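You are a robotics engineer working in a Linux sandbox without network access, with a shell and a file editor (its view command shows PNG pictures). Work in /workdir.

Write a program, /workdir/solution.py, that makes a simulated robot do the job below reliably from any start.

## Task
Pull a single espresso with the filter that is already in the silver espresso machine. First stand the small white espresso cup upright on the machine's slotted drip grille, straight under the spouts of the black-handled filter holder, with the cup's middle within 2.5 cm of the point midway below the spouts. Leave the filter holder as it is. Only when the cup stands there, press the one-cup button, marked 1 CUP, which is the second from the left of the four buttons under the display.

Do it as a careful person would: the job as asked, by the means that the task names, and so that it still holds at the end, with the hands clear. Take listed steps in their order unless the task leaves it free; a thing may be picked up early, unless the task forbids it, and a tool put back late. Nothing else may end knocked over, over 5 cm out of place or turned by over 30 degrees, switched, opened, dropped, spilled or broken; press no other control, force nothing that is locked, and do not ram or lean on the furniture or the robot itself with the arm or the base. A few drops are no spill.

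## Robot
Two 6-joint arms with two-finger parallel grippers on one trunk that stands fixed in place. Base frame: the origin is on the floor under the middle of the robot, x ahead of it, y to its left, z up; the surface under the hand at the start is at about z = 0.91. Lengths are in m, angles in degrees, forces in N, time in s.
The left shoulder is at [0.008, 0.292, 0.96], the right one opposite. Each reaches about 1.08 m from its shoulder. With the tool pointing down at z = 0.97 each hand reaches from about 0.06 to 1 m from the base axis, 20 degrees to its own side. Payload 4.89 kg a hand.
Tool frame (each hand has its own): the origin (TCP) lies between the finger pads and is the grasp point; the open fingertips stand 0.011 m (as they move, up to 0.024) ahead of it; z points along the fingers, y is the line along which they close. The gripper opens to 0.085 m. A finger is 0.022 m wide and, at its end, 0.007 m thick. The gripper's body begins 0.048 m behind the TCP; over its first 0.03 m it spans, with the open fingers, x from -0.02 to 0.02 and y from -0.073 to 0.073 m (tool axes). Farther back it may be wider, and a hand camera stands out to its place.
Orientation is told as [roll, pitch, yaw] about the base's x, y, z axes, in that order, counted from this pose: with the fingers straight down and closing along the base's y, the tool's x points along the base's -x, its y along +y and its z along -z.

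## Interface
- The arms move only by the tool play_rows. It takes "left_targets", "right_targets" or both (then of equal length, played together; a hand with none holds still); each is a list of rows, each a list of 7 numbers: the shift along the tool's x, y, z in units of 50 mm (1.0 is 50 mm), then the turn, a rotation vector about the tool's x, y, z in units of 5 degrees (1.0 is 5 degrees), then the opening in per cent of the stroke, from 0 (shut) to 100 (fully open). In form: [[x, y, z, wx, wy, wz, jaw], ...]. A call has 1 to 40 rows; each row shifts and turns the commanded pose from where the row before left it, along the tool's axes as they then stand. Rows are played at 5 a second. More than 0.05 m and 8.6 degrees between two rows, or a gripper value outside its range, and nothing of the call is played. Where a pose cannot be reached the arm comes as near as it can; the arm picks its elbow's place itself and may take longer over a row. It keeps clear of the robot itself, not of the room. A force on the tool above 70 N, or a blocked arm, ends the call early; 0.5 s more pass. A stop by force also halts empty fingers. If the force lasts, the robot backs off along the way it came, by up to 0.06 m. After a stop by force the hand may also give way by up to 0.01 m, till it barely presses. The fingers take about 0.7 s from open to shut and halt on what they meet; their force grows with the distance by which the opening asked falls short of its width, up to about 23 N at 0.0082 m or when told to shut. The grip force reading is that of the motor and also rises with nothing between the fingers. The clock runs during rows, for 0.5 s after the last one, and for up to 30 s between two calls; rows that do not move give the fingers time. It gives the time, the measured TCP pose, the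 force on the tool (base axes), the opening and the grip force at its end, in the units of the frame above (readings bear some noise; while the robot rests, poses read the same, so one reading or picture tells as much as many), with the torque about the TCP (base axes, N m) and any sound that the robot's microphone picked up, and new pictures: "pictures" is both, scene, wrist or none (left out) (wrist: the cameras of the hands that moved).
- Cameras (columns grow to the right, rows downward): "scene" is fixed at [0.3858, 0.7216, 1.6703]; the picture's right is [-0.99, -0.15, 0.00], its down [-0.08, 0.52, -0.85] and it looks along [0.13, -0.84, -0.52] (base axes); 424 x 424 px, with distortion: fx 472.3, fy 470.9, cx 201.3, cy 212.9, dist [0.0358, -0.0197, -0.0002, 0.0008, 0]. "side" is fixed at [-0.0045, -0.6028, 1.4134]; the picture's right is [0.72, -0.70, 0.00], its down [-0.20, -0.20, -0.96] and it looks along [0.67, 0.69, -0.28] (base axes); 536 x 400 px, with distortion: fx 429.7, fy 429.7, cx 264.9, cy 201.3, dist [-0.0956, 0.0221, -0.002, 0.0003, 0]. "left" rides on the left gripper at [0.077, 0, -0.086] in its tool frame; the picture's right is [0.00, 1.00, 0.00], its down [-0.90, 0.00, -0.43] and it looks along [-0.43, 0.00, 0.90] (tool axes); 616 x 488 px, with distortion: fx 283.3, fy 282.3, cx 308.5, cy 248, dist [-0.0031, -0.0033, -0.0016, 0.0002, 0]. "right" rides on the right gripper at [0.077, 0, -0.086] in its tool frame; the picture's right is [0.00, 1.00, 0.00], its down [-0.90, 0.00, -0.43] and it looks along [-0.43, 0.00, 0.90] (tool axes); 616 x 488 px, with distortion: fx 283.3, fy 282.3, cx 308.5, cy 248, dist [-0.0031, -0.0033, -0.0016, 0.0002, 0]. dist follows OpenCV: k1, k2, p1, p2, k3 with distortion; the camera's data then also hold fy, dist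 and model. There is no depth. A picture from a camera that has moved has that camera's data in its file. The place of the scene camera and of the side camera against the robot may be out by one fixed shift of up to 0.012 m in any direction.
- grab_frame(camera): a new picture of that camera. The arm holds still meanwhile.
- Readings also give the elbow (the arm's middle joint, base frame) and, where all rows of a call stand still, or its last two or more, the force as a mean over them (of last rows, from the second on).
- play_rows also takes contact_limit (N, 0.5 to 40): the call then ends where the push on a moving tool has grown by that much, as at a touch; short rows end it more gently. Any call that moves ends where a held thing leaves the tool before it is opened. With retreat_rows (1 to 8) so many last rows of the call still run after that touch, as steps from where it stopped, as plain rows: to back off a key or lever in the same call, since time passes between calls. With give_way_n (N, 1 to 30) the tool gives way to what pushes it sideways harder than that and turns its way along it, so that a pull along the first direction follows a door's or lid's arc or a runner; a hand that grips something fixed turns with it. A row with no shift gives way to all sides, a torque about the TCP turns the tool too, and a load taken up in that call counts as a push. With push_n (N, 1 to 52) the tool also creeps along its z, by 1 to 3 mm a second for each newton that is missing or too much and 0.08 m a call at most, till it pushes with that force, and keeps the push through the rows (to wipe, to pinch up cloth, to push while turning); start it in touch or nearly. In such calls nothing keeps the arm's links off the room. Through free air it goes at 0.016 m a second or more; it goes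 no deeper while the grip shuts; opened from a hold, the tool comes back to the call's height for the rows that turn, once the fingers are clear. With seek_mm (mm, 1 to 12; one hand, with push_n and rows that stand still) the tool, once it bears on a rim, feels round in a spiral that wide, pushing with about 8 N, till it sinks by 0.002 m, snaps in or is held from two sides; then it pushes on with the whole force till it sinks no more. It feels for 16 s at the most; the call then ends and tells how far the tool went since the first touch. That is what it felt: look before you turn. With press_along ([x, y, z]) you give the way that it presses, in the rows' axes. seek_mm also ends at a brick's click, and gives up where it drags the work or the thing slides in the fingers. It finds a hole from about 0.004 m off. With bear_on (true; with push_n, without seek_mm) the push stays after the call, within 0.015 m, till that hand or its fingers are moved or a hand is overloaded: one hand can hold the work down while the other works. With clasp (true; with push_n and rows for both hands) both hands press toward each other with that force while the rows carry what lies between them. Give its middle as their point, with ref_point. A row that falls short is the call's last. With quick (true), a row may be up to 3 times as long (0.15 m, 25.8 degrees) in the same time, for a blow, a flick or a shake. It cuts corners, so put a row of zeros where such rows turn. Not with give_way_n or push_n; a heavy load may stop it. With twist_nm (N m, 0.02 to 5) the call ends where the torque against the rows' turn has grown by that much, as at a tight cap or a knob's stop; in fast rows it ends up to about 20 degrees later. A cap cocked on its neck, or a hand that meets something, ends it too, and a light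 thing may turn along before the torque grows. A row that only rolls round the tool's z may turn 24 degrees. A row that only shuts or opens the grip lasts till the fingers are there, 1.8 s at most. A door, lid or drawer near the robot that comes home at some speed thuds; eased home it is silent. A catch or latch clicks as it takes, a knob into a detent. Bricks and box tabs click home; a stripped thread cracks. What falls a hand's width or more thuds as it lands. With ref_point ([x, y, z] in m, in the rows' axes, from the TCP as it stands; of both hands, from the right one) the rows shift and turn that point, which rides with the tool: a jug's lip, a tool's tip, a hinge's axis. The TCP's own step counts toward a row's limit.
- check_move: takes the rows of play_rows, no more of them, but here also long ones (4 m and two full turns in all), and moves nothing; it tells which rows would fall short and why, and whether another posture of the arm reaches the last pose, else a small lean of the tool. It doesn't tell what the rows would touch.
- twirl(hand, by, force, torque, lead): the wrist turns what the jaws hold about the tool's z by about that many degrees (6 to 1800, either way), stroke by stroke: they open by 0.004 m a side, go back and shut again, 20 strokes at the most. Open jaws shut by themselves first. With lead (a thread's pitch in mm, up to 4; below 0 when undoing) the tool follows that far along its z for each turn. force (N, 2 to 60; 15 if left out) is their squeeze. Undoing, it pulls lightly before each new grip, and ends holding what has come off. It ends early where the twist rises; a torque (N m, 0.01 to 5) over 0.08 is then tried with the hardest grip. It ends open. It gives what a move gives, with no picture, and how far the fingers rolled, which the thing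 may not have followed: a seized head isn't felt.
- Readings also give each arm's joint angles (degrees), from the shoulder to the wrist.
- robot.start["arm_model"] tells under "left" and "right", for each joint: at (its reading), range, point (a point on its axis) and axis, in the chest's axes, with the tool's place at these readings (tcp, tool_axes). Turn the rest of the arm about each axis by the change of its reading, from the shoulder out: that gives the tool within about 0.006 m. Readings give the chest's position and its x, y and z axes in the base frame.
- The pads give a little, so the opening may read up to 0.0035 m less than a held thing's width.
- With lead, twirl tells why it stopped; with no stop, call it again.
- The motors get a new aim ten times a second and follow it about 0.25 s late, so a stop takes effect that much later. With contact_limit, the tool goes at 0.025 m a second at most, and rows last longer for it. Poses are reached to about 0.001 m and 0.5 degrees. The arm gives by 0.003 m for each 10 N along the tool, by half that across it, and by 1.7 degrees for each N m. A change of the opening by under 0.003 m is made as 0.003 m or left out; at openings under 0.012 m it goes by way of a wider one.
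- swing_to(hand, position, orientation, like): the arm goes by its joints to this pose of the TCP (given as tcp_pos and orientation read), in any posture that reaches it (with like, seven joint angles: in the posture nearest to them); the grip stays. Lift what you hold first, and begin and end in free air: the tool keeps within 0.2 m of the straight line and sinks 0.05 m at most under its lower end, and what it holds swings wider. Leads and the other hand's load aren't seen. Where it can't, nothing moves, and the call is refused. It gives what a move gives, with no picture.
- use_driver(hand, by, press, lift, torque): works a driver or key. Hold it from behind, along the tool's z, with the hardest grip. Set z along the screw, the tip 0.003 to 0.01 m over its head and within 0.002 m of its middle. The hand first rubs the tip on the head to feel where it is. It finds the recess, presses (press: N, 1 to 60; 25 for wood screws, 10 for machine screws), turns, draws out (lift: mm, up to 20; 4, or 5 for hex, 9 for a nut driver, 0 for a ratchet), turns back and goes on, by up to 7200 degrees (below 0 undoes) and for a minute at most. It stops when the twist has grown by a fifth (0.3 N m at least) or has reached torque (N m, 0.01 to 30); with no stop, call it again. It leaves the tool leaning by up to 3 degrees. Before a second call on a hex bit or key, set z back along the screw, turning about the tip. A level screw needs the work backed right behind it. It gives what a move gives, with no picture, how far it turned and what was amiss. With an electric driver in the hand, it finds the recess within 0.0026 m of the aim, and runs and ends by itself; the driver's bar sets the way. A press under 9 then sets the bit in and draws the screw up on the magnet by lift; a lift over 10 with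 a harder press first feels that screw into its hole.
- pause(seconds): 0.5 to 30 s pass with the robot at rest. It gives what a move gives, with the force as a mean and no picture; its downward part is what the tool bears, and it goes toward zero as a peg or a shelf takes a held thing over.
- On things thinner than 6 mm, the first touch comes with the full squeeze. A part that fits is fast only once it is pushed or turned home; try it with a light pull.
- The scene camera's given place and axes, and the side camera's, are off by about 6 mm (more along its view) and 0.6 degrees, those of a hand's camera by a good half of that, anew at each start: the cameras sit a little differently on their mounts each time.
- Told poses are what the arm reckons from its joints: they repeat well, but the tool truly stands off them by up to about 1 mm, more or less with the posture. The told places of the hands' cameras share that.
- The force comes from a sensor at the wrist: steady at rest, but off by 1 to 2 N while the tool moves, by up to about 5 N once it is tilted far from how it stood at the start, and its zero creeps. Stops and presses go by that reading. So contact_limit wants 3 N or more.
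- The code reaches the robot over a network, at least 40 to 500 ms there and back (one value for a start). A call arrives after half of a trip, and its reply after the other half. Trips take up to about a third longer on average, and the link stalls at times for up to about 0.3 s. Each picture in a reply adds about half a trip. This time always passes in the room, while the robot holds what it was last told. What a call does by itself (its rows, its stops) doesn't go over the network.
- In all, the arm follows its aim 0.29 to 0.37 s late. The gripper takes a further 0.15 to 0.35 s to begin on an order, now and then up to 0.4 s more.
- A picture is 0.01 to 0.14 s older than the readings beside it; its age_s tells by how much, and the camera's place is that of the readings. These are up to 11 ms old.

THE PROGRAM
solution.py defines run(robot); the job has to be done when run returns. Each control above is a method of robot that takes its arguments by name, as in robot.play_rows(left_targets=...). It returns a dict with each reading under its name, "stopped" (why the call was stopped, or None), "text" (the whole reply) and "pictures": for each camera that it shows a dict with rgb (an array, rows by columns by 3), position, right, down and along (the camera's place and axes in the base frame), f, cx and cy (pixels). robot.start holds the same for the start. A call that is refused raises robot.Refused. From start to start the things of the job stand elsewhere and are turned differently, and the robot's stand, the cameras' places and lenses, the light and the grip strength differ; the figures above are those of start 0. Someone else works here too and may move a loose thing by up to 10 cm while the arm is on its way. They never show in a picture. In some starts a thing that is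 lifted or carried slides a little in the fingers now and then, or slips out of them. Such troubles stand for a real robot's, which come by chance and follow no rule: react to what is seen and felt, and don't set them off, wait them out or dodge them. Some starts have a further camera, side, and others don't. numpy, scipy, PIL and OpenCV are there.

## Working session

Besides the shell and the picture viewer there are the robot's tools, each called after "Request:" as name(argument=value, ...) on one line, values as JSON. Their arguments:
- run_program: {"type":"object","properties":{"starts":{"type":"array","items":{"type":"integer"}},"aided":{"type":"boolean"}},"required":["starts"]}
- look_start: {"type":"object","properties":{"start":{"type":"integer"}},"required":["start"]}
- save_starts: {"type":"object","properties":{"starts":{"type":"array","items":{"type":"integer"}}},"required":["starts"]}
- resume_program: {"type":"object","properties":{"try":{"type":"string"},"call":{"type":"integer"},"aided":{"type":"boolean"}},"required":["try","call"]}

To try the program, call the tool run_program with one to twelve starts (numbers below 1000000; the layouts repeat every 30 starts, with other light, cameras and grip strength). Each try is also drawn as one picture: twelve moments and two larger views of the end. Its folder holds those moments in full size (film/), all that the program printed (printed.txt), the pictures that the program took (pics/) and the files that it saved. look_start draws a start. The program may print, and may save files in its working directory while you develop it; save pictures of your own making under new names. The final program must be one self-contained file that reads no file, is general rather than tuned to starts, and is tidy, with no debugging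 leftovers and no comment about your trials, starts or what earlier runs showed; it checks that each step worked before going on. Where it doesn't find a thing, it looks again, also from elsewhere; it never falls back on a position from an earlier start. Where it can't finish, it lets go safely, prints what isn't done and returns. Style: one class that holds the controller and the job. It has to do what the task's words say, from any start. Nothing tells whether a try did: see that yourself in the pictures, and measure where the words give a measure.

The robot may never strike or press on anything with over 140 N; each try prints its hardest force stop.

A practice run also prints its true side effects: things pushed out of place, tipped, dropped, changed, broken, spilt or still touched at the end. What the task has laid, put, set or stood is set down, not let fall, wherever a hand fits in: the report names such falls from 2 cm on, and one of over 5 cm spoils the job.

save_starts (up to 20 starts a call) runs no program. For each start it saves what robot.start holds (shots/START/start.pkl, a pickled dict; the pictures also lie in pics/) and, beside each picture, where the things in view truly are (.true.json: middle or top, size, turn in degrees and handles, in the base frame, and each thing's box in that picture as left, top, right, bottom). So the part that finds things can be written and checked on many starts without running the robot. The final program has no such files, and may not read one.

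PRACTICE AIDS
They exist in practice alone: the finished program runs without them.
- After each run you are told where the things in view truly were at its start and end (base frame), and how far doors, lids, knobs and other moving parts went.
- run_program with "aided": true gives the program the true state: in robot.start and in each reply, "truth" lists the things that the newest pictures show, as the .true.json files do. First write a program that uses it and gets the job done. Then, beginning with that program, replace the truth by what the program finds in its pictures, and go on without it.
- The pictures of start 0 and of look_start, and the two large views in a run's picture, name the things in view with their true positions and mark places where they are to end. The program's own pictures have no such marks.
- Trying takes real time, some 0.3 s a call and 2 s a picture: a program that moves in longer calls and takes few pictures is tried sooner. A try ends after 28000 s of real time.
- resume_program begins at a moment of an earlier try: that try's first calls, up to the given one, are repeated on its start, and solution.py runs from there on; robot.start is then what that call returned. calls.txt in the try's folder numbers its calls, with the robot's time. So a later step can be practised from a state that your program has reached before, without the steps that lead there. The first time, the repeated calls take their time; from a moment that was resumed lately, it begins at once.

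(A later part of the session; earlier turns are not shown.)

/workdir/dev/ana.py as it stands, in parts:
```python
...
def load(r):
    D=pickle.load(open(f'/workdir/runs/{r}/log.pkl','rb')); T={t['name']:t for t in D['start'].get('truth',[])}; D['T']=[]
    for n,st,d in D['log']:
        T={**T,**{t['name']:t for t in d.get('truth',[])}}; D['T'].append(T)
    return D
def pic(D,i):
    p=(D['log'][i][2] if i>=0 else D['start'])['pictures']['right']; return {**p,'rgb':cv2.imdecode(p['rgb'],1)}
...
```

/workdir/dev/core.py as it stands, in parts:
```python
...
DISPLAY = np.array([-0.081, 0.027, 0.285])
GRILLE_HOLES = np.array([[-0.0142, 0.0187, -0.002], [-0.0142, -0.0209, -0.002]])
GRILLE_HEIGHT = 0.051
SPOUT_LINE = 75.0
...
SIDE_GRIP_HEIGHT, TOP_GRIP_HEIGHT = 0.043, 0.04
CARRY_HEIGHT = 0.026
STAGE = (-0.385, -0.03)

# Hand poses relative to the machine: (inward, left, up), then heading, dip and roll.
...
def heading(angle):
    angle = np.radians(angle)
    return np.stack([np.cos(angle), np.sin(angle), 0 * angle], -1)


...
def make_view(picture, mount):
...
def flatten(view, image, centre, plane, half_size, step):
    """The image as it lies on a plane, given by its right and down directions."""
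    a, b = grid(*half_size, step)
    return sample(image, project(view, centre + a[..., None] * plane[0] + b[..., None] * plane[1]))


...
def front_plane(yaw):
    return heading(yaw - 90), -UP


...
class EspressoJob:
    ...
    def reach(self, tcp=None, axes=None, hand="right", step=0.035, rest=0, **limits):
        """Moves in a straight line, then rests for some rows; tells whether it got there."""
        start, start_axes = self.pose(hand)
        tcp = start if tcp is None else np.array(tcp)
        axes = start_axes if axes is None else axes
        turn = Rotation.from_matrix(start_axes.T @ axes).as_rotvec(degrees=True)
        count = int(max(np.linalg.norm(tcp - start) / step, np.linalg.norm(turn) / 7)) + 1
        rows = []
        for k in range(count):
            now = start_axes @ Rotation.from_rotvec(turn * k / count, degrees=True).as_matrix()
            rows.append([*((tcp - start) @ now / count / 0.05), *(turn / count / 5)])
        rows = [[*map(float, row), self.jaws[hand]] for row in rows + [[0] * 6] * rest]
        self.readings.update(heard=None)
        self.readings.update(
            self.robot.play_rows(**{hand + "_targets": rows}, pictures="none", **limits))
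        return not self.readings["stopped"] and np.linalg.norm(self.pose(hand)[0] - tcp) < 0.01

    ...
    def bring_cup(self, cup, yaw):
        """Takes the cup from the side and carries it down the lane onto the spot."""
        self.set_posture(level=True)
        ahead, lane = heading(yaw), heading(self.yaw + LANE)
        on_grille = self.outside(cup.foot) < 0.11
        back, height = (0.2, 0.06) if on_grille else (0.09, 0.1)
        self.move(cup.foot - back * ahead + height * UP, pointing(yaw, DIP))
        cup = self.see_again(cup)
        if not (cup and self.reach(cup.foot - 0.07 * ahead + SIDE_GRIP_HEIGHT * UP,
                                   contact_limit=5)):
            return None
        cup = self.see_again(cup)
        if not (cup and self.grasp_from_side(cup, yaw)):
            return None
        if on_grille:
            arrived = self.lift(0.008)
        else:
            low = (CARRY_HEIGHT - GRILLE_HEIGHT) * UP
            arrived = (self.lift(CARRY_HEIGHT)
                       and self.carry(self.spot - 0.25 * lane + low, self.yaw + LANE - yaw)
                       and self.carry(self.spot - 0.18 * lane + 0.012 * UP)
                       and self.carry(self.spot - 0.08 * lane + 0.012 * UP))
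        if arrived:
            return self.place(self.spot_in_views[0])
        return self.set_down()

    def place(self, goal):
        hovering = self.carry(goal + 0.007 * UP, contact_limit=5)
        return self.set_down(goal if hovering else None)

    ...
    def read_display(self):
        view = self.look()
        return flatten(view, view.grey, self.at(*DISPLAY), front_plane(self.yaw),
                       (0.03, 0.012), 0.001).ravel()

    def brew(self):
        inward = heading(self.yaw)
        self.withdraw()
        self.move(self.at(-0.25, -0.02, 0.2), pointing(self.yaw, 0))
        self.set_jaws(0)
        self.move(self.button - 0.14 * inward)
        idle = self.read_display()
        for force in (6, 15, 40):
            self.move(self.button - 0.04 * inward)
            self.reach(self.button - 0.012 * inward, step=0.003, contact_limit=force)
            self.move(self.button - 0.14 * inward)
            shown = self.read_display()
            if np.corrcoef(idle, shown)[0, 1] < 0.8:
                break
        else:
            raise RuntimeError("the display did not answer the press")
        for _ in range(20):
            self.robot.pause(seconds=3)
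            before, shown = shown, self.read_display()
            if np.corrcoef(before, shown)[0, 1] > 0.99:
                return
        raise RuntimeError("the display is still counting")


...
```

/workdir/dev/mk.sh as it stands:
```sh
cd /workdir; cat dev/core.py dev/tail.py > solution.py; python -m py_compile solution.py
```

```bash
cd /workdir/dev; python ana2.py 012 013; tail -22 ../runs/013_start3/calls.txt | cut -c1-150
cat > disp.py <<'E'
from ana import *
import os
rows=[]
for r in sys.argv[1:]:
    D=load(r); J=D['job']; L=D['log']
    rd=[core.flatten(v:=core.make_view(pic(D,i),J['mount']),v.grey,J['spot']+core.DISPLAY,core.front_plane(J['yaw']),(.03,.012),.0005) for i,(n,st,d) in enumerate(L) if n=='grab_frame' and 'read_display' in st]
    rd+= [rd[0]*0]*(8-len(rd))
    rows.append(np.hstack(rd[:8]))
cv2.imwrite('/tmp/disp.png',cv2.resize(np.vstack(rows),None,fx=1.3,fy=1.3))
E
python disp.py 013_start3 013_start5 013_start6 013_start9 013_start15 013_start16 013_start17 013_start18 012_start2
```

```text
start2 first [ 0.  -1.8] G1 [ 0.1 -0.7] G2 [-0.  -2.9] true [-2.3  0.8] G1-rel [ 0.8 -0.9] sc 0.61 0.69 disp 0.679 0.805 1.000
start13 first [ 0.5 -0.8] G1 [0.3 0.1] G2 [ 0.7 -1.7] true [-1.4  1.3] G1-rel [ 0.4 -0.5] sc 0.66 0.69 disp 0.553 0.693 1.000
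start22 first [ 1.1 -1.1] G1 [ 1.5 -0.6] G2 [ 0.8 -1.5] true [-0.1  0.4] G1-rel [1.3 0.1] sc 0.73 0.71 disp 0.534 0.633 1.000
start3 first [0.2 0.1] G1 [0.4 0.2] G2 [ 0.1 -0.1] true [ 1.4 -0.5] G1-rel [ 0.4 -0.4] sc 0.65 0.71 disp 0.536 0.624 0.998
start5 first [ 0.8 -0.2] G1 [ 0.5 -0.2] G2 [ 1.  -0.1] true [ 1.9 -0.4] G1-rel [ 0.1 -0.8] sc 0.66 0.69 disp 0.463 0.587 0.996
start6 first [ 1.  -0.5] G1 [ 0.7 -0.8] G2 [ 1.2 -0.2] true [ 1.5 -1.2] G1-rel [ 0.7 -0.8] sc 0.70 0.72 disp 0.481 0.577 0.993
start9 first [ 1.2 -0.4] G1 [ 1.1 -0.3] G2 [ 1.2 -0.6] true [ 2.4 -1.1] G1-rel [0.5 0.5] sc 0.66 0.68 disp 0.521 0.619 1.000
start15 first [ 0.7 -0.7] G1 [ 0.6 -0.6] G2 [ 0.9 -0.8] true [ 2.1 -0.9] G1-rel [ 1.2 -0.5] sc 0.67 0.70 disp 0.530 0.652 0.997
start16 first [ 0.9 -0.9] G1 [ 1.  -0.8] G2 [ 0.9 -1.1] true [ 2.1 -1.3] G1-rel [ 0.9 -0.5] sc 0.72 0.72 disp 0.553 0.645 1.000
start17 first [0.7 0.9] G1 [0.9 0.3] G2 [0.5 1.5] true [1.5 0.9] G1-rel [ 0.6 -0.6] sc 0.70 0.75 disp 0.434 0.556 0.999
start18 first [ 1.4 -0.4] G1 [-0.9 -0.4] G2 [-0.5 -0.8] true [ 0.1 -0.4] G1-rel [0.2 0.2] sc 0.71 0.71 disp 0.508 0.626 1.000
first, G1-true, G2-true, true [ 0.78 -0.53 -0.28 -0.12 -0.22 -0.53  0.83 -0.22] [0.39 0.66 1.34 0.78 1.28 1.53 1.47 0.88]
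93 124.0 s grab_frame
94 125.5 s play_rows
95 126.5 s pause
96 126.6 s grab_frame
97 127.7 s play_rows
98 128.8 s play_rows
99 130.1 s play_rows
100 132.8 s play_rows
101 133.9 s play_rows
102 135.0 s pause
103 135.0 s grab_frame
104 136.4 s play_rows
105 138.6 s play_rows
106 140.0 s play_rows
107 141.1 s pause
108 141.1 s grab_frame
109 144.7 s pause
110 145.8 s pause
111 145.8 s grab_frame
112 149.4 s pause
113 150.5 s pause
114 150.5 s grab_frame
```

View /tmp/disp.png

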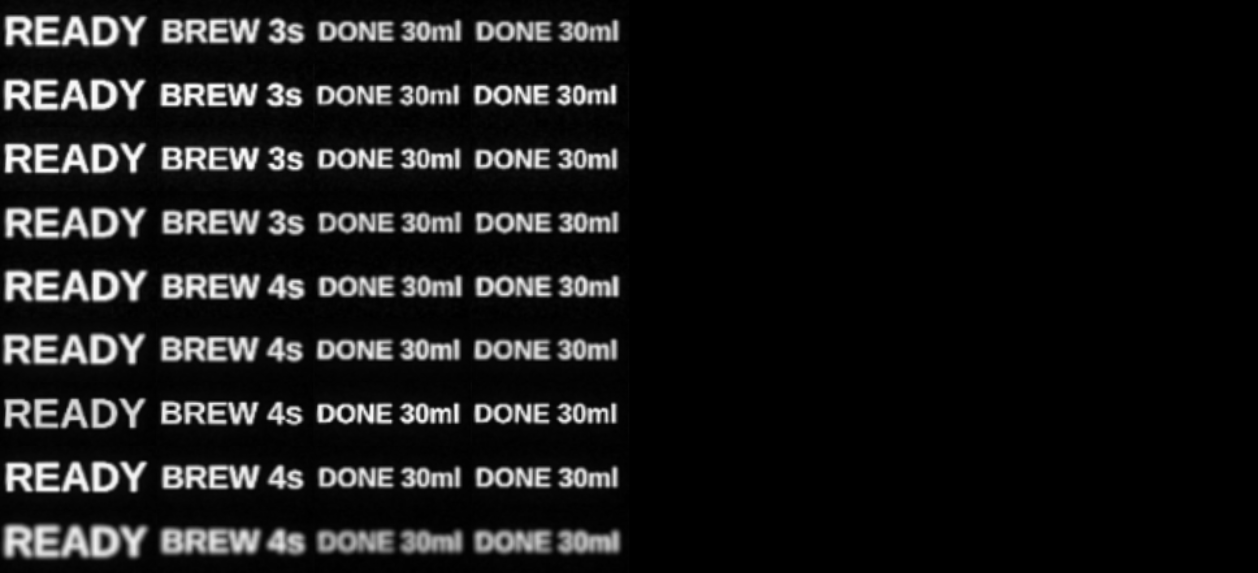

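```bash
cd /workdir/dev; python - <<'E'
s=open('core.py').read()
s=s.replace("[[-0.0142, 0.0187, -0.002], [-0.0142, -0.0209, -0.002]]","[[-0.0142, 0.0192, -0.002], [-0.0142, -0.0204, -0.002]]")
s=s.replace("        self.readings.update(heard=None)\n","")
s=s.replace("""        for _ in range(20):
            self.robot.pause(seconds=3)
            before, shown = shown, self.read_display()
            if np.corrcoef(before, shown)[0, 1] > 0.99:""","""        for _ in range(12):
            self.robot.pause(seconds=5)
            before, shown = shown, self.read_display()
            if np.corrcoef(before, shown)[0, 1] > 0.98:""")
s=s.replace("""            return self.place(self.spot_in_views[0])
""","""            return self.place(self.spot_in_views[0] - RELEASE_SHIFT * heading(self.yaw + SPOUT_LINE))
""")
s=s.replace("CARRY_HEIGHT = 0.026\n","CARRY_HEIGHT = 0.026\nRELEASE_SHIFT = 0.0007\n")
open('core.py','w').write(s)
E
sh mk.sh
```

```text
(no output)
```

Request:
run_program(starts=[19,20,23,24,25,26,27,28,29,30,31,34], aided=true)

```text
start 19: the program ran to its end; ended at 193 s after 119 calls; force stops 0; side effects: none; picture: runs/014_start19/film.png
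truly, at the start (base frame, m): espresso cup middle [0.339, -0.091, 0.938], turned -99.0 degrees; brewing spot top [0.837, 0.05, 0.961], turned -90.0 degrees; one-cup button middle [0.757, 0.067, 1.202], slid to -0.0 (shut 0.0, open 0.002); power button middle [0.757, 0.101, 1.202], slid to -0.0 (shut 0.0, open 0.002); steam knob middle [0.785, -0.088, 1.228], turned to 0.0 degrees (shut 0.0, open 90.0); hot water button middle [0.757, -0.001, 1.202], slid to -0.0 (shut 0.0, open 0.002); grind size dial middle [0.785, 0.188, 1.238], turned to 60.0 degrees (shut 0.0, open 120.0); two-cup button middle [0.757, 0.033, 1.202], slid to -0.0 (shut 0.0, open 0.002)
truly, at the end (base frame, m): espresso cup middle [0.847, 0.055, 0.989], turned 27.0 degrees; brewing spot top [0.837, 0.05, 0.961], turned -90.0 degrees; one-cup button middle [0.757, 0.067, 1.202], slid to -0.0 (shut 0.0, open 0.002); power button middle [0.757, 0.101, 1.202], slid to -0.0 (shut 0.0, open 0.002); two-cup button middle [0.757, 0.033, 1.202], slid to -0.0 (shut 0.0, open 0.002); hot water button middle [0.757, -0.001, 1.202], slid to -0.0 (shut 0.0, open 0.002); pressure needle middle [0.756, 0.01, 1.247], turned to 0.0 degrees (shut 0.0, open 240.0); portafilter middle [0.776, 0.068, 1.088], turned -105.0 degrees; grind size dial middle [0.785, 0.188, 1.238], turned to 60.0 degrees (shut 0.0, open 120.0); grind button middle [0.795, 0.188, 1.185], slid to -0.0 (shut 0.0, open 0.002); steam knob middle [0.785, -0.088, 1.228], turned to 0.0 degrees (shut 0.0, open 90.0); steam wand middle [0.803, -0.099, 1.093], turned to -0.0 degrees (shut 0.0, open 38.0); yellow microfibre cloth middle [0.623, 0.025, 0.915], its own corners [[0.532, 0.179, 0.916], [0.523, -0.114, 0.925], [0.717, -0.13, 0.914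], [0.724, 0.173, 0.913]], 98% lying open; drip tray middle [0.802, 0.05, 0.939], turned -90.0 degrees; drip grille middle [0.816, 0.05, 0.957], turned -90.0 degrees; hopper lid middle [0.91, 0.155, 1.38], turned -90.0 degrees
truly, parts that move: one-cup button slides from 0 (shut) to 2 (open) mm: -0 at the start, -0 to 1.8 on the way, -0 at the end; power button slides from 0 (shut) to 2 (open) mm: -0 at the start, -0 to -0 on the way, -0 at the end; steam knob turns from 0 (shut) to 90 (open) degrees: 0 at the start, 0 to 0 on the way, 0 at the end; hot water button slides from 0 (shut) to 2 (open) mm: -0 at the start, -0 to -0 on the way, -0 at the end; grind size dial turns from 0 (shut) to 120 (open) degrees: 60 at the start, 60 to 60 on the way, 60 at the end; two-cup button slides from 0 (shut) to 2 (open) mm: -0 at the start, -0 to -0 on the way, -0 at the end; steam wand turns from 0 (shut) to 38 (open) degrees: -0 at the start, -0 to -0 on the way, -0 at the end; grind button slides from 0 (shut) to 2 (open) mm: -0 at the start, -0 to -0 on the way, -0 at the end
Done: the cup stands under the spouts and one espresso is pulled.
turn place bring centre t 192.4

start 20: the program ran to its end; ended at 156 s after 119 calls; force stops 0; side effects: none; picture: runs/014_start20/film.png
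truly, at the start (base frame, m): espresso cup middle [0.384, -0.062, 0.938], turned 65.0 degrees; brewing spot top [0.887, 0.05, 0.961], turned -90.0 degrees; one-cup button middle [0.807, 0.067, 1.202], slid to -0.0 (shut 0.0, open 0.002)
truly, at the end (base frame, m): espresso cup middle [0.897, 0.055, 0.989], turned 28.0 degrees; brewing spot top [0.887, 0.05, 0.961], turned -90.0 degrees; one-cup button middle [0.807, 0.067, 1.202], slid to -0.0 (shut 0.0, open 0.002); power button middle [0.807, 0.101, 1.202], slid to -0.0 (shut 0.0, open 0.002); two-cup button middle [0.807, 0.033, 1.202], slid to -0.0 (shut 0.0, open 0.002); hot water button middle [0.807, -0.001, 1.202], slid to -0.0 (shut 0.0, open 0.002); pressure needle middle [0.806, 0.01, 1.247], turned to 0.0 degrees (shut 0.0, open 240.0); portafilter middle [0.826, 0.068, 1.088], turned -105.0 degrees; grind size dial middle [0.835, 0.188, 1.238], turned to 60.0 degrees (shut 0.0, open 120.0); grind button middle [0.845, 0.188, 1.185], slid to -0.0 (shut 0.0, open 0.002); steam knob middle [0.835, -0.088, 1.228], turned to 0.0 degrees (shut 0.0, open 90.0); steam wand middle [0.853, -0.099, 1.093], turned to -0.0 degrees (shut 0.0, open 38.0); yellow microfibre cloth middle [0.673, 0.025, 0.915], its own corners [[0.582, 0.179, 0.916], [0.573, -0.114, 0.925], [0.767, -0.13, 0.914], [0.774, 0.173, 0.913]], 98% lying open; drip tray middle [0.852, 0.05, 0.939], turned -90.0 degrees; drip grille middle [0.866, 0.05, 0.957], turned -90.0 degrees; hopper lid middle [0.96, 0.155, 1.38], turned -90.0 degrees
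truly, parts that move: one-cup button slides from 0 (shut) to 2 (open) mm: -0 at the start, -0 to 1.7 on the way, -0 at the end; hot water button slides from 0 (shut) to 2 (open) mm: -0 at the start, -0 to -0 on the way, -0 at the end; two-cup button slides from 0 (shut) to 2 (open) mm: -0 at the start, -0 to -0 on the way, -0 at the end; steam knob turns from 0 (shut) to 90 (open) degrees: 0 at the start, 0 to 0 on the way, 0 at the end; power button slides from 0 (shut) to 2 (open) mm: -0 at the start, -0 to -0 on the way, -0 at the end; steam wand turns from 0 (shut) to 38 (open) degrees: -0 at the start, -0 to -0 on the way, -0 at the end; grind size dial turns from 0 (shut) to 120 (open) degrees: 60 at the start, 60 to 60 on the way, 60 at the end; grind button slides from 0 (shut) to 2 (open) mm: -0 at the start, -0 to -0 on the way, -0 at the end
Done: the cup stands under the spouts and one espresso is pulled.
turn place bring centre t 156.3

start 23: the program ran to its end; ended at 177 s after 116 calls; force stops 0; side effects: none; picture: runs/014_start23/film.png
truly, at the start (base frame, m): espresso cup middle [0.456, 0.036, 0.938], turned 112.0 degrees; brewing spot top [0.837, 0.1, 0.961], turned -90.0 degrees; one-cup button middle [0.757, 0.117, 1.202], slid to -0.0 (shut 0.0, open 0.002); steam knob middle [0.785, -0.038, 1.228], turned to 0.0 degrees (shut 0.0, open 90.0); hot water button middle [0.757, 0.049, 1.202], slid to -0.0 (shut 0.0, open 0.002); power button middle [0.757, 0.151, 1.202], slid to -0.0 (shut 0.0, open 0.002)
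truly, at the end (base frame, m): espresso cup middle [0.848, 0.105, 0.989], turned 28.0 degrees; brewing spot top [0.837, 0.1, 0.961], turned -90.0 degrees; one-cup button middle [0.757, 0.117, 1.202], slid to -0.0 (shut 0.0, open 0.002); power button middle [0.757, 0.151, 1.202], slid to -0.0 (shut 0.0, open 0.002); two-cup button middle [0.757, 0.083, 1.202], slid to -0.0 (shut 0.0, open 0.002); hot water button middle [0.757, 0.049, 1.202], slid to -0.0 (shut 0.0, open 0.002); pressure needle middle [0.756, 0.06, 1.247], turned to 0.0 degrees (shut 0.0, open 240.0); portafilter middle [0.776, 0.118, 1.088], turned -105.0 degrees; grind size dial middle [0.785, 0.238, 1.238], turned to 60.0 degrees (shut 0.0, open 120.0); grind button middle [0.795, 0.238, 1.185], slid to -0.0 (shut 0.0, open 0.002); steam knob middle [0.785, -0.038, 1.228], turned to 0.0 degrees (shut 0.0, open 90.0); steam wand middle [0.803, -0.049, 1.093], turned to -0.0 degrees (shut 0.0, open 38.0); yellow microfibre cloth middle [0.623, 0.075, 0.915], its own corners [[0.532, 0.229, 0.916], [0.523, -0.064, 0.925], [0.717, -0.08, 0.914], [0.724, 0.223, 0.913]], 98% lying open; drip tray middle [0.802, 0.1, 0.939], turned -90.0 degrees; drip grille middle [0.816, 0.1, 0.957], turned -90.0 degrees; hopper lid middle [0.91, 0.205, 1.38], turned -90.0 degrees
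truly, parts that move: one-cup button slides from 0 (shut) to 2 (open) mm: -0 at the start, -0 to 1.7 on the way, -0 at the end; steam knob turns from 0 (shut) to 90 (open) degrees: 0 at the start, 0 to 0 on the way, 0 at the end; hot water button slides from 0 (shut) to 2 (open) mm: -0 at the start, -0 to -0 on the way, -0 at the end; power button slides from 0 (shut) to 2 (open) mm: -0 at the start, -0 to -0 on the way, -0 at the end; two-cup button slides from 0 (shut) to 2 (open) mm: -0 at the start, -0 to -0 on the way, -0 at the end; steam wand turns from 0 (shut) to 38 (open) degrees: -0 at the start, -0 to -0 on the way, -0 at the end; grind size dial turns from 0 (shut) to 120 (open) degrees: 60 at the start, 60 to 60 on the way, 60 at the end; grind button slides from 0 (shut) to 2 (open) mm: -0 at the start, -0 to -0 on the way, -0 at the end
Done: the cup stands under the spouts and one espresso is pulled.
turn place bring centre t 176.8

start 24: the program ran to its end; ended at 203 s after 137 calls; force stops 0; side effects: none; picture: runs/014_start24/film.png
truly, at the start (base frame, m): espresso cup middle [0.305, -0.143, 0.938], turned -21.0 degrees; brewing spot top [0.837, 0.0, 0.961], turned -90.0 degrees; one-cup button middle [0.757, 0.017, 1.202], slid to -0.0 (shut 0.0, open 0.002); power button middle [0.757, 0.051, 1.202], slid to -0.0 (shut 0.0, open 0.002); two-cup button middle [0.757, -0.017, 1.202], slid to -0.0 (shut 0.0, open 0.002); grind size dial middle [0.785, 0.138, 1.238], turned to 60.0 degrees (shut 0.0, open 120.0); hot water button middle [0.757, -0.051, 1.202], slid to -0.0 (shut 0.0, open 0.002); steam knob middle [0.785, -0.138, 1.228], turned to 0.0 degrees (shut 0.0, open 90.0); grind button middle [0.795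, 0.138, 1.185], slid to -0.0 (shut 0.0, open 0.002)
truly, at the end (base frame, m): espresso cup middle [0.846, 0.005, 0.989], turned 28.0 degrees; brewing spot top [0.837, 0.0, 0.961], turned -90.0 degrees; one-cup button middle [0.757, 0.017, 1.202], slid to -0.0 (shut 0.0, open 0.002); power button middle [0.757, 0.051, 1.202], slid to -0.0 (shut 0.0, open 0.002); two-cup button middle [0.757, -0.017, 1.202], slid to -0.0 (shut 0.0, open 0.002); hot water button middle [0.757, -0.051, 1.202], slid to -0.0 (shut 0.0, open 0.002); pressure needle middle [0.756, -0.04, 1.247], turned to 0.0 degrees (shut 0.0, open 240.0); portafilter middle [0.776, 0.018, 1.088], turned -105.0 degrees; grind size dial middle [0.785, 0.138, 1.238], turned to 60.0 degrees (shut 0.0, open 120.0); grind button middle [0.795, 0.138, 1.185], slid to -0.0 (shut 0.0, open 0.002); steam knob middle [0.785, -0.138, 1.228], turned to 0.0 degrees (shut 0.0, open 90.0); steam wand middle [0.803, -0.149, 1.093], turned to -0.0 degrees (shut 0.0, open 38.0); yellow microfibre cloth middle [0.623, -0.025, 0.915], its own corners [[0.532, 0.129, 0.916], [0.523, -0.163, 0.924], [0.717, -0.18, 0.914], [0.724, 0.123, 0.913]], 98% lying open; drip tray middle [0.802, 0.0, 0.939], turned -90.0 degrees; drip grille middle [0.816, 0.0, 0.957], turned -90.0 degrees; hopper lid middle [0.91, 0.105, 1.38], turned -90.0 degrees
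truly, parts that move: one-cup button slides from 0 (shut) to 2 (open) mm: -0 at the start, -0 to 1.3 on the way, -0 at the end; power button slides from 0 (shut) to 2 (open) mm: -0 at the start, -0 to -0 on the way, -0 at the end; two-cup button slides from 0 (shut) to 2 (open) mm: -0 at the start, -0 to -0 on the way, -0 at the end; grind size dial turns from 0 (shut) to 120 (open) degrees: 60 at the start, 60 to 60 on the way, 60 at the end; hot water button slides from 0 (shut) to 2 (open) mm: -0 at the start, -0 to -0 on the way, -0 at the end; steam knob turns from 0 (shut) to 90 (open) degrees: 0 at the start, 0 to 0 on the way, 0 at the end; grind button slides from 0 (shut) to 2 (open) mm: -0 at the start, -0 to -0 on the way, -0 at the end; steam wand turns from 0 (shut) to 38 (open) degrees: -0 at the start, -0 to -0 on the way, -0 at the end
Done: the cup stands under the spouts and one espresso is pulled.
turn poor bring place bring centre t 203.0

start 25: the program ran to its end; ended at 195 s after 119 calls; force stops 0; side effects: none; picture: runs/014_start25/film.png
truly, at the start (base frame, m): espresso cup middle [0.247, -0.026, 0.938], turned -172.0 degrees; brewing spot top [0.787, 0.05, 0.961], turned -90.0 degrees; one-cup button middle [0.707, 0.067, 1.202], slid to -0.0 (shut 0.0, open 0.002); power button middle [0.707, 0.101, 1.202], slid to -0.0 (shut 0.0, open 0.002); steam knob middle [0.735, -0.088, 1.228], turned to 0.0 degrees (shut 0.0, open 90.0); hot water button middle [0.707, -0.001, 1.202], slid to -0.0 (shut 0.0, open 0.002); grind size dial middle [0.735, 0.188, 1.238], turned to 60.0 degrees (shut 0.0, open 120.0); two-cup button middle [0.707, 0.033, 1.202], slid to -0.0 (shut 0.0, open 0.002); grind button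 middle [0.745, 0.188, 1.185], slid to -0.0 (shut 0.0, open 0.002); double filter basket middle [0.555, -0.225, 0.923], turned -90.0 degrees
truly, at the end (base frame, m): espresso cup middle [0.797, 0.056, 0.989], turned 31.0 degrees; brewing spot top [0.787, 0.05, 0.961], turned -90.0 degrees; one-cup button middle [0.707, 0.067, 1.202], slid to -0.0 (shut 0.0, open 0.002); power button middle [0.707, 0.101, 1.202], slid to -0.0 (shut 0.0, open 0.002); two-cup button middle [0.707, 0.033, 1.202], slid to -0.0 (shut 0.0, open 0.002); hot water button middle [0.707, -0.001, 1.202], slid to -0.0 (shut 0.0, open 0.002); pressure needle middle [0.706, 0.01, 1.247], turned to 0.0 degrees (shut 0.0, open 240.0); portafilter middle [0.726, 0.068, 1.088], turned -105.0 degrees; grind size dial middle [0.735, 0.188, 1.238], turned to 60.0 degrees (shut 0.0, open 120.0); grind button middle [0.745, 0.188, 1.185], slid to -0.0 (shut 0.0, open 0.002); steam knob middle [0.735, -0.088, 1.228], turned to 0.0 degrees (shut 0.0, open 90.0); steam wand middle [0.753, -0.099, 1.093], turned to -0.0 degrees (shut 0.0, open 38.0); yellow microfibre cloth middle [0.573, 0.025, 0.915], its own corners [[0.482, 0.179, 0.916], [0.473, -0.114, 0.925], [0.667, -0.13, 0.914], [0.674, 0.173, 0.913]], 98% lying open; drip tray middle [0.752, 0.05, 0.939], turned -90.0 degrees; drip grille middle [0.766, 0.05, 0.957], turned -90.0 degrees; hopper lid middle [0.86, 0.155, 1.38], turned -90.0 degrees
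truly, parts that move: one-cup button slides from 0 (shut) to 2 (open) mm: -0 at the start, -0 to 1.5 on the way, -0 at the end; power button slides from 0 (shut) to 2 (open) mm: -0 at the start, -0 to -0 on the way, -0 at the end; steam knob turns from 0 (shut) to 90 (open) degrees: 0 at the start, 0 to 0 on the way, 0 at the end; hot water button slides from 0 (shut) to 2 (open) mm: -0 at the start, -0 to -0 on the way, -0 at the end; grind size dial turns from 0 (shut) to 120 (open) degrees: 60 at the start, 60 to 60 on the way, 60 at the end; two-cup button slides from 0 (shut) to 2 (open) mm: -0 at the start, -0 to -0 on the way, -0 at the end; grind button slides from 0 (shut) to 2 (open) mm: -0 at the start, -0 to -0 on the way, -0 at the end; steam wand turns from 0 (shut) to 38 (open) degrees: -0 at the start, -0 to -0 on the way, -0 at the end
Done: the cup stands under the spouts and one espresso is pulled.
turn place bring centre t 194.0

start 26: the program ran to its end; ended at 192 s after 116 calls; force stops 0; side effects: none; picture: runs/014_start26/film.png
truly, at the start (base frame, m): espresso cup middle [0.415, -0.133, 0.938], turned -82.0 degrees; brewing spot top [0.787, 0.0, 0.961], turned -90.0 degrees; one-cup button middle [0.707, 0.017, 1.202], slid to -0.0 (shut 0.0, open 0.002); power button middle [0.707, 0.051, 1.202], slid to -0.0 (shut 0.0, open 0.002); grind size dial middle [0.735, 0.138, 1.238], turned to 60.0 degrees (shut 0.0, open 120.0); two-cup button middle [0.707, -0.017, 1.202], slid to -0.0 (shut 0.0, open 0.002); hot water button middle [0.707, -0.051, 1.202], slid to -0.0 (shut 0.0, open 0.002); steam knob middle [0.735, -0.138, 1.228], turned to 0.0 degrees (shut 0.0, open 90.0); grind button middle [0.745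, 0.138, 1.185], slid to -0.0 (shut 0.0, open 0.002); portafilter middle [0.726, 0.018, 1.088], turned -105.0 degrees
truly, at the end (base frame, m): espresso cup middle [0.798, 0.005, 0.989], turned 27.0 degrees; brewing spot top [0.787, 0.0, 0.961], turned -90.0 degrees; one-cup button middle [0.707, 0.017, 1.202], slid to -0.0 (shut 0.0, open 0.002); two-cup button middle [0.707, -0.017, 1.202], slid to -0.0 (shut 0.0, open 0.002); power button middle [0.707, 0.051, 1.202], slid to -0.0 (shut 0.0, open 0.002); hot water button middle [0.707, -0.051, 1.202], slid to -0.0 (shut 0.0, open 0.002); pressure needle middle [0.706, -0.04, 1.247], turned to 0.0 degrees (shut 0.0, open 240.0); portafilter middle [0.726, 0.018, 1.088], turned -105.0 degrees; grind size dial middle [0.735, 0.138, 1.238], turned to 60.0 degrees (shut 0.0, open 120.0); grind button middle [0.745, 0.138, 1.185], slid to -0.0 (shut 0.0, open 0.002); steam knob middle [0.735, -0.138, 1.228], turned to 0.0 degrees (shut 0.0, open 90.0); steam wand middle [0.753, -0.149, 1.093], turned to -0.0 degrees (shut 0.0, open 38.0); yellow microfibre cloth middle [0.573, -0.025, 0.915], its own corners [[0.482, 0.129, 0.916], [0.473, -0.164, 0.925], [0.667, -0.18, 0.914], [0.674, 0.123, 0.913]], 98% lying open; drip tray middle [0.752, 0.0, 0.939], turned -90.0 degrees; drip grille middle [0.766, 0.0, 0.957], turned -90.0 degrees; hopper lid middle [0.86, 0.105, 1.38], turned -90.0 degrees
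truly, parts that move: one-cup button slides from 0 (shut) to 2 (open) mm: -0 at the start, -0 to 1.6 on the way, -0 at the end; power button slides from 0 (shut) to 2 (open) mm: -0 at the start, -0 to -0 on the way, -0 at the end; grind size dial turns from 0 (shut) to 120 (open) degrees: 60 at the start, 60 to 60 on the way, 60 at the end; two-cup button slides from 0 (shut) to 2 (open) mm: -0 at the start, -0 to -0 on the way, -0 at the end; hot water button slides from 0 (shut) to 2 (open) mm: -0 at the start, -0 to -0 on the way, -0 at the end; steam knob turns from 0 (shut) to 90 (open) degrees: 0 at the start, 0 to 0 on the way, 0 at the end; grind button slides from 0 (shut) to 2 (open) mm: -0 at the start, -0 to -0 on the way, -0 at the end; steam wand turns from 0 (shut) to 38 (open) degrees: -0 at the start, -0 to -0 on the way, -0 at the end
Done: the cup stands under the spouts and one espresso is pulled.
turn place bring centre t 191.1

start 27: the program ran to its end; ended at 177 s after 119 calls; force stops 0; side effects: none; picture: runs/014_start27/film.png
truly, at the start (base frame, m): espresso cup middle [0.273, -0.131, 0.938], turned -173.0 degrees; brewing spot top [0.787, 0.0, 0.961], turned -90.0 degrees; one-cup button middle [0.707, 0.017, 1.202], slid to -0.0 (shut 0.0, open 0.002); power button middle [0.707, 0.051, 1.202], slid to -0.0 (shut 0.0, open 0.002); grind size dial middle [0.735, 0.138, 1.238], turned to 60.0 degrees (shut 0.0, open 120.0); hot water button middle [0.707, -0.051, 1.202], slid to -0.0 (shut 0.0, open 0.002); steam knob middle [0.735, -0.138, 1.228], turned to 0.0 degrees (shut 0.0, open 90.0); two-cup button middle [0.707, -0.017, 1.202], slid to -0.0 (shut 0.0, open 0.002); grind button middle [0.745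, 0.138, 1.185], slid to -0.0 (shut 0.0, open 0.002)
truly, at the end (base frame, m): espresso cup middle [0.794, 0.008, 0.989], turned 54.0 degrees; brewing spot top [0.787, 0.0, 0.961], turned -90.0 degrees; one-cup button middle [0.707, 0.017, 1.202], slid to -0.0 (shut 0.0, open 0.002); two-cup button middle [0.707, -0.017, 1.202], slid to -0.0 (shut 0.0, open 0.002); power button middle [0.707, 0.051, 1.202], slid to -0.0 (shut 0.0, open 0.002); hot water button middle [0.707, -0.051, 1.202], slid to -0.0 (shut 0.0, open 0.002); pressure needle middle [0.706, -0.04, 1.247], turned to 0.0 degrees (shut 0.0, open 240.0); portafilter middle [0.726, 0.018, 1.088], turned -105.0 degrees; grind size dial middle [0.735, 0.138, 1.238], turned to 60.0 degrees (shut 0.0, open 120.0); grind button middle [0.745, 0.138, 1.185], slid to -0.0 (shut 0.0, open 0.002); steam knob middle [0.735, -0.138, 1.228], turned to 0.0 degrees (shut 0.0, open 90.0); steam wand middle [0.753, -0.149, 1.093], turned to -0.0 degrees (shut 0.0, open 38.0); yellow microfibre cloth middle [0.573, -0.025, 0.915], its own corners [[0.482, 0.129, 0.916], [0.473, -0.163, 0.925], [0.667, -0.18, 0.914], [0.674, 0.123, 0.913]], 98% lying open; drip tray middle [0.752, 0.0, 0.939], turned -90.0 degrees; drip grille middle [0.766, 0.0, 0.957], turned -90.0 degrees; hopper lid middle [0.86, 0.105, 1.38], turned -90.0 degrees
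truly, parts that move: one-cup button slides from 0 (shut) to 2 (open) mm: -0 at the start, -0 to 1.8 on the way, -0 at the end; power button slides from 0 (shut) to 2 (open) mm: -0 at the start, -0 to -0 on the way, -0 at the end; grind size dial turns from 0 (shut) to 120 (open) degrees: 60 at the start, 60 to 60 on the way, 60 at the end; hot water button slides from 0 (shut) to 2 (open) mm: -0 at the start, -0 to -0 on the way, -0 at the end; steam knob turns from 0 (shut) to 90 (open) degrees: 0 at the start, 0 to 0 on the way, 0 at the end; two-cup button slides from 0 (shut) to 2 (open) mm: -0 at the start, -0 to -0 on the way, -0 at the end; grind button slides from 0 (shut) to 2 (open) mm: -0 at the start, -0 to -0 on the way, -0 at the end; steam wand turns from 0 (shut) to 38 (open) degrees: -0 at the start, -0 to -0 on the way, -0 at the end
Done: the cup stands under the spouts and one espresso is pulled.
turn place bring centre t 177.1

start 28: the program ran to its end; ended at 230 s after 135 calls; force stops 0; side effects: none; picture: runs/014_start28/film.png
truly, at the start (base frame, m): espresso cup middle [0.333, -0.005, 0.938], turned 119.0 degrees; brewing spot top [0.887, 0.1, 0.961], turned -90.0 degrees; one-cup button middle [0.807, 0.117, 1.202], slid to -0.0 (shut 0.0, open 0.002)
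truly, at the end (base frame, m): espresso cup middle [0.896, 0.105, 0.989], turned 28.0 degrees; brewing spot top [0.887, 0.1, 0.961], turned -90.0 degrees; one-cup button middle [0.807, 0.117, 1.202], slid to -0.0 (shut 0.0, open 0.002); power button middle [0.807, 0.151, 1.202], slid to -0.0 (shut 0.0, open 0.002); two-cup button middle [0.807, 0.083, 1.202], slid to -0.0 (shut 0.0, open 0.002); hot water button middle [0.807, 0.049, 1.202], slid to -0.0 (shut 0.0, open 0.002); pressure needle middle [0.806, 0.06, 1.247], turned to 0.0 degrees (shut 0.0, open 240.0); portafilter middle [0.826, 0.118, 1.088], turned -105.0 degrees; grind size dial middle [0.835, 0.238, 1.238], turned to 60.0 degrees (shut 0.0, open 120.0); grind button middle [0.845, 0.238, 1.185], slid to -0.0 (shut 0.0, open 0.002); steam knob middle [0.835, -0.038, 1.228], turned to 0.0 degrees (shut 0.0, open 90.0); steam wand middle [0.853, -0.049, 1.093], turned to -0.0 degrees (shut 0.0, open 38.0); yellow microfibre cloth middle [0.673, 0.075, 0.915], its own corners [[0.582, 0.229, 0.916], [0.573, -0.064, 0.925], [0.767, -0.08, 0.914], [0.774, 0.223, 0.913]], 98% lying open; drip tray middle [0.852, 0.1, 0.939], turned -90.0 degrees; drip grille middle [0.866, 0.1, 0.957], turned -90.0 degrees; hopper lid middle [0.96, 0.205, 1.38], turned -90.0 degrees
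truly, parts that move: one-cup button slides from 0 (shut) to 2 (open) mm: -0 at the start, -0 to 2.4 on the way, -0 at the end; hot water button slides from 0 (shut) to 2 (open) mm: -0 at the start, -0 to -0 on the way, -0 at the end; steam knob turns from 0 (shut) to 90 (open) degrees: 0 at the start, 0 to 0 on the way, 0 at the end; two-cup button slides from 0 (shut) to 2 (open) mm: -0 at the start, -0 to -0 on the way, -0 at the end; steam wand turns from 0 (shut) to 38 (open) degrees: -0 at the start, -0 to -0 on the way, -0 at the end; power button slides from 0 (shut) to 2 (open) mm: -0 at the start, -0 to -0 on the way, -0 at the end; grind size dial turns from 0 (shut) to 120 (open) degrees: 60 at the start, 60 to 60 on the way, 60 at the end; grind button slides from 0 (shut) to 2 (open) mm: -0 at the start, -0 to -0 on the way, -0 at the end
Done: the cup stands under the spouts and one espresso is pulled.
turn- search turn place bring centre t 229.7

start 29: the program ran to its end; ended at 170 s after 119 calls; force stops 0; side effects: none; picture: runs/014_start29/film.png
truly, at the start (base frame, m): espresso cup middle [0.405, -0.125, 0.938], turned 57.0 degrees; brewing spot top [0.887, 0.05, 0.961], turned -90.0 degrees; one-cup button middle [0.807, 0.067, 1.202], slid to -0.0 (shut 0.0, open 0.002)
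truly, at the end (base frame, m): espresso cup middle [0.898, 0.055, 0.989], turned 28.0 degrees; brewing spot top [0.887, 0.05, 0.961], turned -90.0 degrees; one-cup button middle [0.807, 0.067, 1.202], slid to -0.0 (shut 0.0, open 0.002); two-cup button middle [0.807, 0.033, 1.202], slid to -0.0 (shut 0.0, open 0.002); power button middle [0.807, 0.101, 1.202], slid to -0.0 (shut 0.0, open 0.002); hot water button middle [0.807, -0.001, 1.202], slid to -0.0 (shut 0.0, open 0.002); pressure needle middle [0.806, 0.01, 1.247], turned to 0.0 degrees (shut 0.0, open 240.0); portafilter middle [0.826, 0.068, 1.088], turned -105.0 degrees; grind size dial middle [0.835, 0.188, 1.238], turned to 60.0 degrees (shut 0.0, open 120.0); grind button middle [0.845, 0.188, 1.185], slid to -0.0 (shut 0.0, open 0.002); steam knob middle [0.835, -0.088, 1.228], turned to 0.0 degrees (shut 0.0, open 90.0); steam wand middle [0.853, -0.099, 1.093], turned to -0.0 degrees (shut 0.0, open 38.0); yellow microfibre cloth middle [0.673, 0.025, 0.915], its own corners [[0.582, 0.179, 0.916], [0.573, -0.114, 0.925], [0.767, -0.13, 0.914], [0.774, 0.173, 0.913]], 98% lying open; drip tray middle [0.852, 0.05, 0.939], turned -90.0 degrees; drip grille middle [0.866, 0.05, 0.957], turned -90.0 degrees; hopper lid middle [0.96, 0.155, 1.38], turned -90.0 degrees
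truly, parts that move: one-cup button slides from 0 (shut) to 2 (open) mm: -0 at the start, -0 to 1.8 on the way, -0 at the end; hot water button slides from 0 (shut) to 2 (open) mm: -0 at the start, -0 to -0 on the way, -0 at the end; two-cup button slides from 0 (shut) to 2 (open) mm: -0 at the start, -0 to -0 on the way, -0 at the end; steam knob turns from 0 (shut) to 90 (open) degrees: 0 at the start, 0 to 0 on the way, 0 at the end; power button slides from 0 (shut) to 2 (open) mm: -0 at the start, -0 to -0 on the way, -0 at the end; steam wand turns from 0 (shut) to 38 (open) degrees: -0 at the start, -0 to -0 on the way, -0 at the end; grind size dial turns from 0 (shut) to 120 (open) degrees: 60 at the start, 60 to 60 on the way, 60 at the end; grind button slides from 0 (shut) to 2 (open) mm: -0 at the start, -0 to -0 on the way, -0 at the end
Done: the cup stands under the spouts and one espresso is pulled.
turn place bring centre t 170.1

start 30: the program ran to its end; ended at 128 s after 87 calls; force stops 0; side effects: none; picture: runs/014_start30/film.png
truly, at the start (base frame, m): espresso cup middle [0.434, -0.039, 0.938], turned -24.0 degrees; brewing spot top [0.837, 0.05, 0.961], turned -90.0 degrees; one-cup button middle [0.757, 0.067, 1.202], slid to -0.0 (shut 0.0, open 0.002); hot water button middle [0.757, -0.001, 1.202], slid to -0.0 (shut 0.0, open 0.002); steam knob middle [0.785, -0.088, 1.228], turned to 0.0 degrees (shut 0.0, open 90.0); power button middle [0.757, 0.101, 1.202], slid to -0.0 (shut 0.0, open 0.002); two-cup button middle [0.757, 0.033, 1.202], slid to -0.0 (shut 0.0, open 0.002)
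truly, at the end (base frame, m): espresso cup middle [0.848, 0.049, 0.989], turned -10.0 degrees; brewing spot top [0.837, 0.05, 0.961], turned -90.0 degrees; one-cup button middle [0.757, 0.067, 1.202], slid to -0.0 (shut 0.0, open 0.002); two-cup button middle [0.757, 0.033, 1.202], slid to -0.0 (shut 0.0, open 0.002); power button middle [0.757, 0.101, 1.202], slid to -0.0 (shut 0.0, open 0.002); hot water button middle [0.757, -0.001, 1.202], slid to -0.0 (shut 0.0, open 0.002); pressure needle middle [0.756, 0.01, 1.247], turned to 0.0 degrees (shut 0.0, open 240.0); portafilter middle [0.776, 0.068, 1.088], turned -105.0 degrees; grind size dial middle [0.785, 0.188, 1.238], turned to 60.0 degrees (shut 0.0, open 120.0); grind button middle [0.795, 0.188, 1.185], slid to -0.0 (shut 0.0, open 0.002); steam knob middle [0.785, -0.088, 1.228], turned to 0.0 degrees (shut 0.0, open 90.0); steam wand middle [0.803, -0.099, 1.093], turned to -0.0 degrees (shut 0.0, open 38.0); yellow microfibre cloth middle [0.623, 0.025, 0.915], its own corners [[0.532, 0.179, 0.916], [0.523, -0.113, 0.925], [0.717, -0.13, 0.914], [0.724, 0.173, 0.913]], 98% lying open; drip tray middle [0.802, 0.05, 0.939], turned -90.0 degrees; drip grille middle [0.816, 0.05, 0.957], turned -90.0 degrees; hopper lid middle [0.91, 0.155, 1.38], turned -90.0 degrees
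truly, parts that move: one-cup button slides from 0 (shut) to 2 (open) mm: -0 at the start, -0 to 1.8 on the way, -0 at the end; hot water button slides from 0 (shut) to 2 (open) mm: -0 at the start, -0 to -0 on the way, -0 at the end; steam knob turns from 0 (shut) to 90 (open) degrees: 0 at the start, 0 to 0 on the way, 0 at the end; power button slides from 0 (shut) to 2 (open) mm: -0 at the start, -0 to -0 on the way, -0 at the end; two-cup button slides from 0 (shut) to 2 (open) mm: -0 at the start, -0 to -0 on the way, -0 at the end; steam wand turns from 0 (shut) to 38 (open) degrees: -0 at the start, -0 to -0 on the way, -0 at the end; grind size dial turns from 0 (shut) to 120 (open) degrees: 60 at the start, 60 to 60 on the way, 60 at the end; grind button slides from 0 (shut) to 2 (open) mm: -0 at the start, -0 to -0 on the way, -0 at the end
Done: the cup stands under the spouts and one espresso is pulled.
place bring centre t 127.7

start 31: the program ran to its end; ended at 227 s after 168 calls; force stops 0; side effects: none; picture: runs/014_start31/film.png
truly, at the start (base frame, m): espresso cup middle [0.293, -0.106, 0.938], turned -127.0 degrees; brewing spot top [0.837, 0.1, 0.961], turned -90.0 degrees; one-cup button middle [0.757, 0.117, 1.202], slid to -0.0 (shut 0.0, open 0.002); power button middle [0.757, 0.151, 1.202], slid to -0.0 (shut 0.0, open 0.002); steam knob middle [0.785, -0.038, 1.228], turned to 0.0 degrees (shut 0.0, open 90.0); hot water button middle [0.757, 0.049, 1.202], slid to -0.0 (shut 0.0, open 0.002)
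truly, at the end (base frame, m): espresso cup middle [0.85, 0.099, 0.989], turned -8.0 degrees; brewing spot top [0.837, 0.1, 0.961], turned -90.0 degrees; one-cup button middle [0.757, 0.117, 1.202], slid to -0.0 (shut 0.0, open 0.002); two-cup button middle [0.757, 0.083, 1.202], slid to -0.0 (shut 0.0, open 0.002); power button middle [0.757, 0.151, 1.202], slid to -0.0 (shut 0.0, open 0.002); hot water button middle [0.757, 0.049, 1.202], slid to -0.0 (shut 0.0, open 0.002); pressure needle middle [0.756, 0.06, 1.247], turned to 0.0 degrees (shut 0.0, open 240.0); portafilter middle [0.776, 0.118, 1.088], turned -105.0 degrees; grind size dial middle [0.785, 0.238, 1.238], turned to 60.0 degrees (shut 0.0, open 120.0); grind button middle [0.795, 0.238, 1.185], slid to -0.0 (shut 0.0, open 0.002); steam knob middle [0.785, -0.038, 1.228], turned to 0.0 degrees (shut 0.0, open 90.0); steam wand middle [0.803, -0.049, 1.093], turned to -0.0 degrees (shut 0.0, open 38.0); yellow microfibre cloth middle [0.623, 0.075, 0.915], its own corners [[0.532, 0.229, 0.916], [0.523, -0.064, 0.925], [0.717, -0.08, 0.914], [0.724, 0.223, 0.913]], 98% lying open; drip tray middle [0.802, 0.1, 0.939], turned -90.0 degrees; drip grille middle [0.816, 0.1, 0.957], turned -90.0 degrees; hopper lid middle [0.91, 0.205, 1.38], turned -90.0 degrees
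truly, parts that move: one-cup button slides from 0 (shut) to 2 (open) mm: -0 at the start, -0 to 1.7 on the way, -0 at the end; power button slides from 0 (shut) to 2 (open) mm: -0 at the start, -0 to -0 on the way, -0 at the end; steam knob turns from 0 (shut) to 90 (open) degrees: 0 at the start, 0 to 0 on the way, 0 at the end; hot water button slides from 0 (shut) to 2 (open) mm: -0 at the start, -0 to -0 on the way, -0 at the end; two-cup button slides from 0 (shut) to 2 (open) mm: -0 at the start, -0 to -0 on the way, -0 at the end; steam wand turns from 0 (shut) to 38 (open) degrees: -0 at the start, -0 to -0 on the way, -0 at the end; grind size dial turns from 0 (shut) to 120 (open) degrees: 60 at the start, 60 to 60 on the way, 60 at the end; grind button slides from 0 (shut) to 2 (open) mm: -0 at the start, -0 to -0 on the way, -0 at the end
Done: the cup stands under the spouts and one espresso is pulled.
turn- search poor turn poor turn poor turn place bring centre t 226.5

start 34: the program ran to its end; ended at 146 s after 87 calls; force stops 0; side effects: none; picture: runs/014_start34/film.png
truly, at the start (base frame, m): espresso cup middle [0.5, -0.062, 0.938], turned 70.0 degrees; brewing spot top [0.887, 0.1, 0.961], turned -90.0 degrees; one-cup button middle [0.807, 0.117, 1.202], slid to -0.0 (shut 0.0, open 0.002)
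truly, at the end (base frame, m): espresso cup middle [0.893, 0.109, 0.989], turned 55.0 degrees; brewing spot top [0.887, 0.1, 0.961], turned -90.0 degrees; one-cup button middle [0.807, 0.117, 1.202], slid to -0.0 (shut 0.0, open 0.002); two-cup button middle [0.807, 0.083, 1.202], slid to -0.0 (shut 0.0, open 0.002); power button middle [0.807, 0.151, 1.202], slid to -0.0 (shut 0.0, open 0.002); hot water button middle [0.807, 0.049, 1.202], slid to -0.0 (shut 0.0, open 0.002); pressure needle middle [0.806, 0.06, 1.247], turned to 0.0 degrees (shut 0.0, open 240.0); portafilter middle [0.826, 0.118, 1.088], turned -105.0 degrees; grind size dial middle [0.835, 0.238, 1.238], turned to 60.0 degrees (shut 0.0, open 120.0); grind button middle [0.845, 0.238, 1.185], slid to -0.0 (shut 0.0, open 0.002); steam knob middle [0.835, -0.038, 1.228], turned to 0.0 degrees (shut 0.0, open 90.0); steam wand middle [0.853, -0.049, 1.093], turned to -0.0 degrees (shut 0.0, open 38.0); yellow microfibre cloth middle [0.673, 0.075, 0.915], its own corners [[0.582, 0.229, 0.916], [0.573, -0.064, 0.925], [0.767, -0.08, 0.914], [0.774, 0.223, 0.913]], 98% lying open; drip tray middle [0.852, 0.1, 0.939], turned -90.0 degrees; drip grille middle [0.866, 0.1, 0.957], turned -90.0 degrees; hopper lid middle [0.96, 0.205, 1.38], turned -90.0 degrees
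truly, parts that move: one-cup button slides from 0 (shut) to 2 (open) mm: -0 at the start, -0 to 1.6 on the way, -0 at the end; hot water button slides from 0 (shut) to 2 (open) mm: -0 at the start, -0 to -0 on the way, -0 at the end; steam knob turns from 0 (shut) to 90 (open) degrees: 0 at the start, 0 to 0 on the way, 0 at the end; two-cup button slides from 0 (shut) to 2 (open) mm: -0 at the start, -0 to -0 on the way, -0 at the end; steam wand turns from 0 (shut) to 38 (open) degrees: -0 at the start, -0 to -0 on the way, -0 at the end; power button slides from 0 (shut) to 2 (open) mm: -0 at the start, -0 to -0 on the way, -0 at the end; grind size dial turns from 0 (shut) to 120 (open) degrees: 60 at the start, 60 to 60 on the way, 60 at the end; grind button slides from 0 (shut) to 2 (open) mm: -0 at the start, -0 to -0 on the way, -0 at the end
Done: the cup stands under the spouts and one espresso is pulled.
place bring centre t 145.2
```

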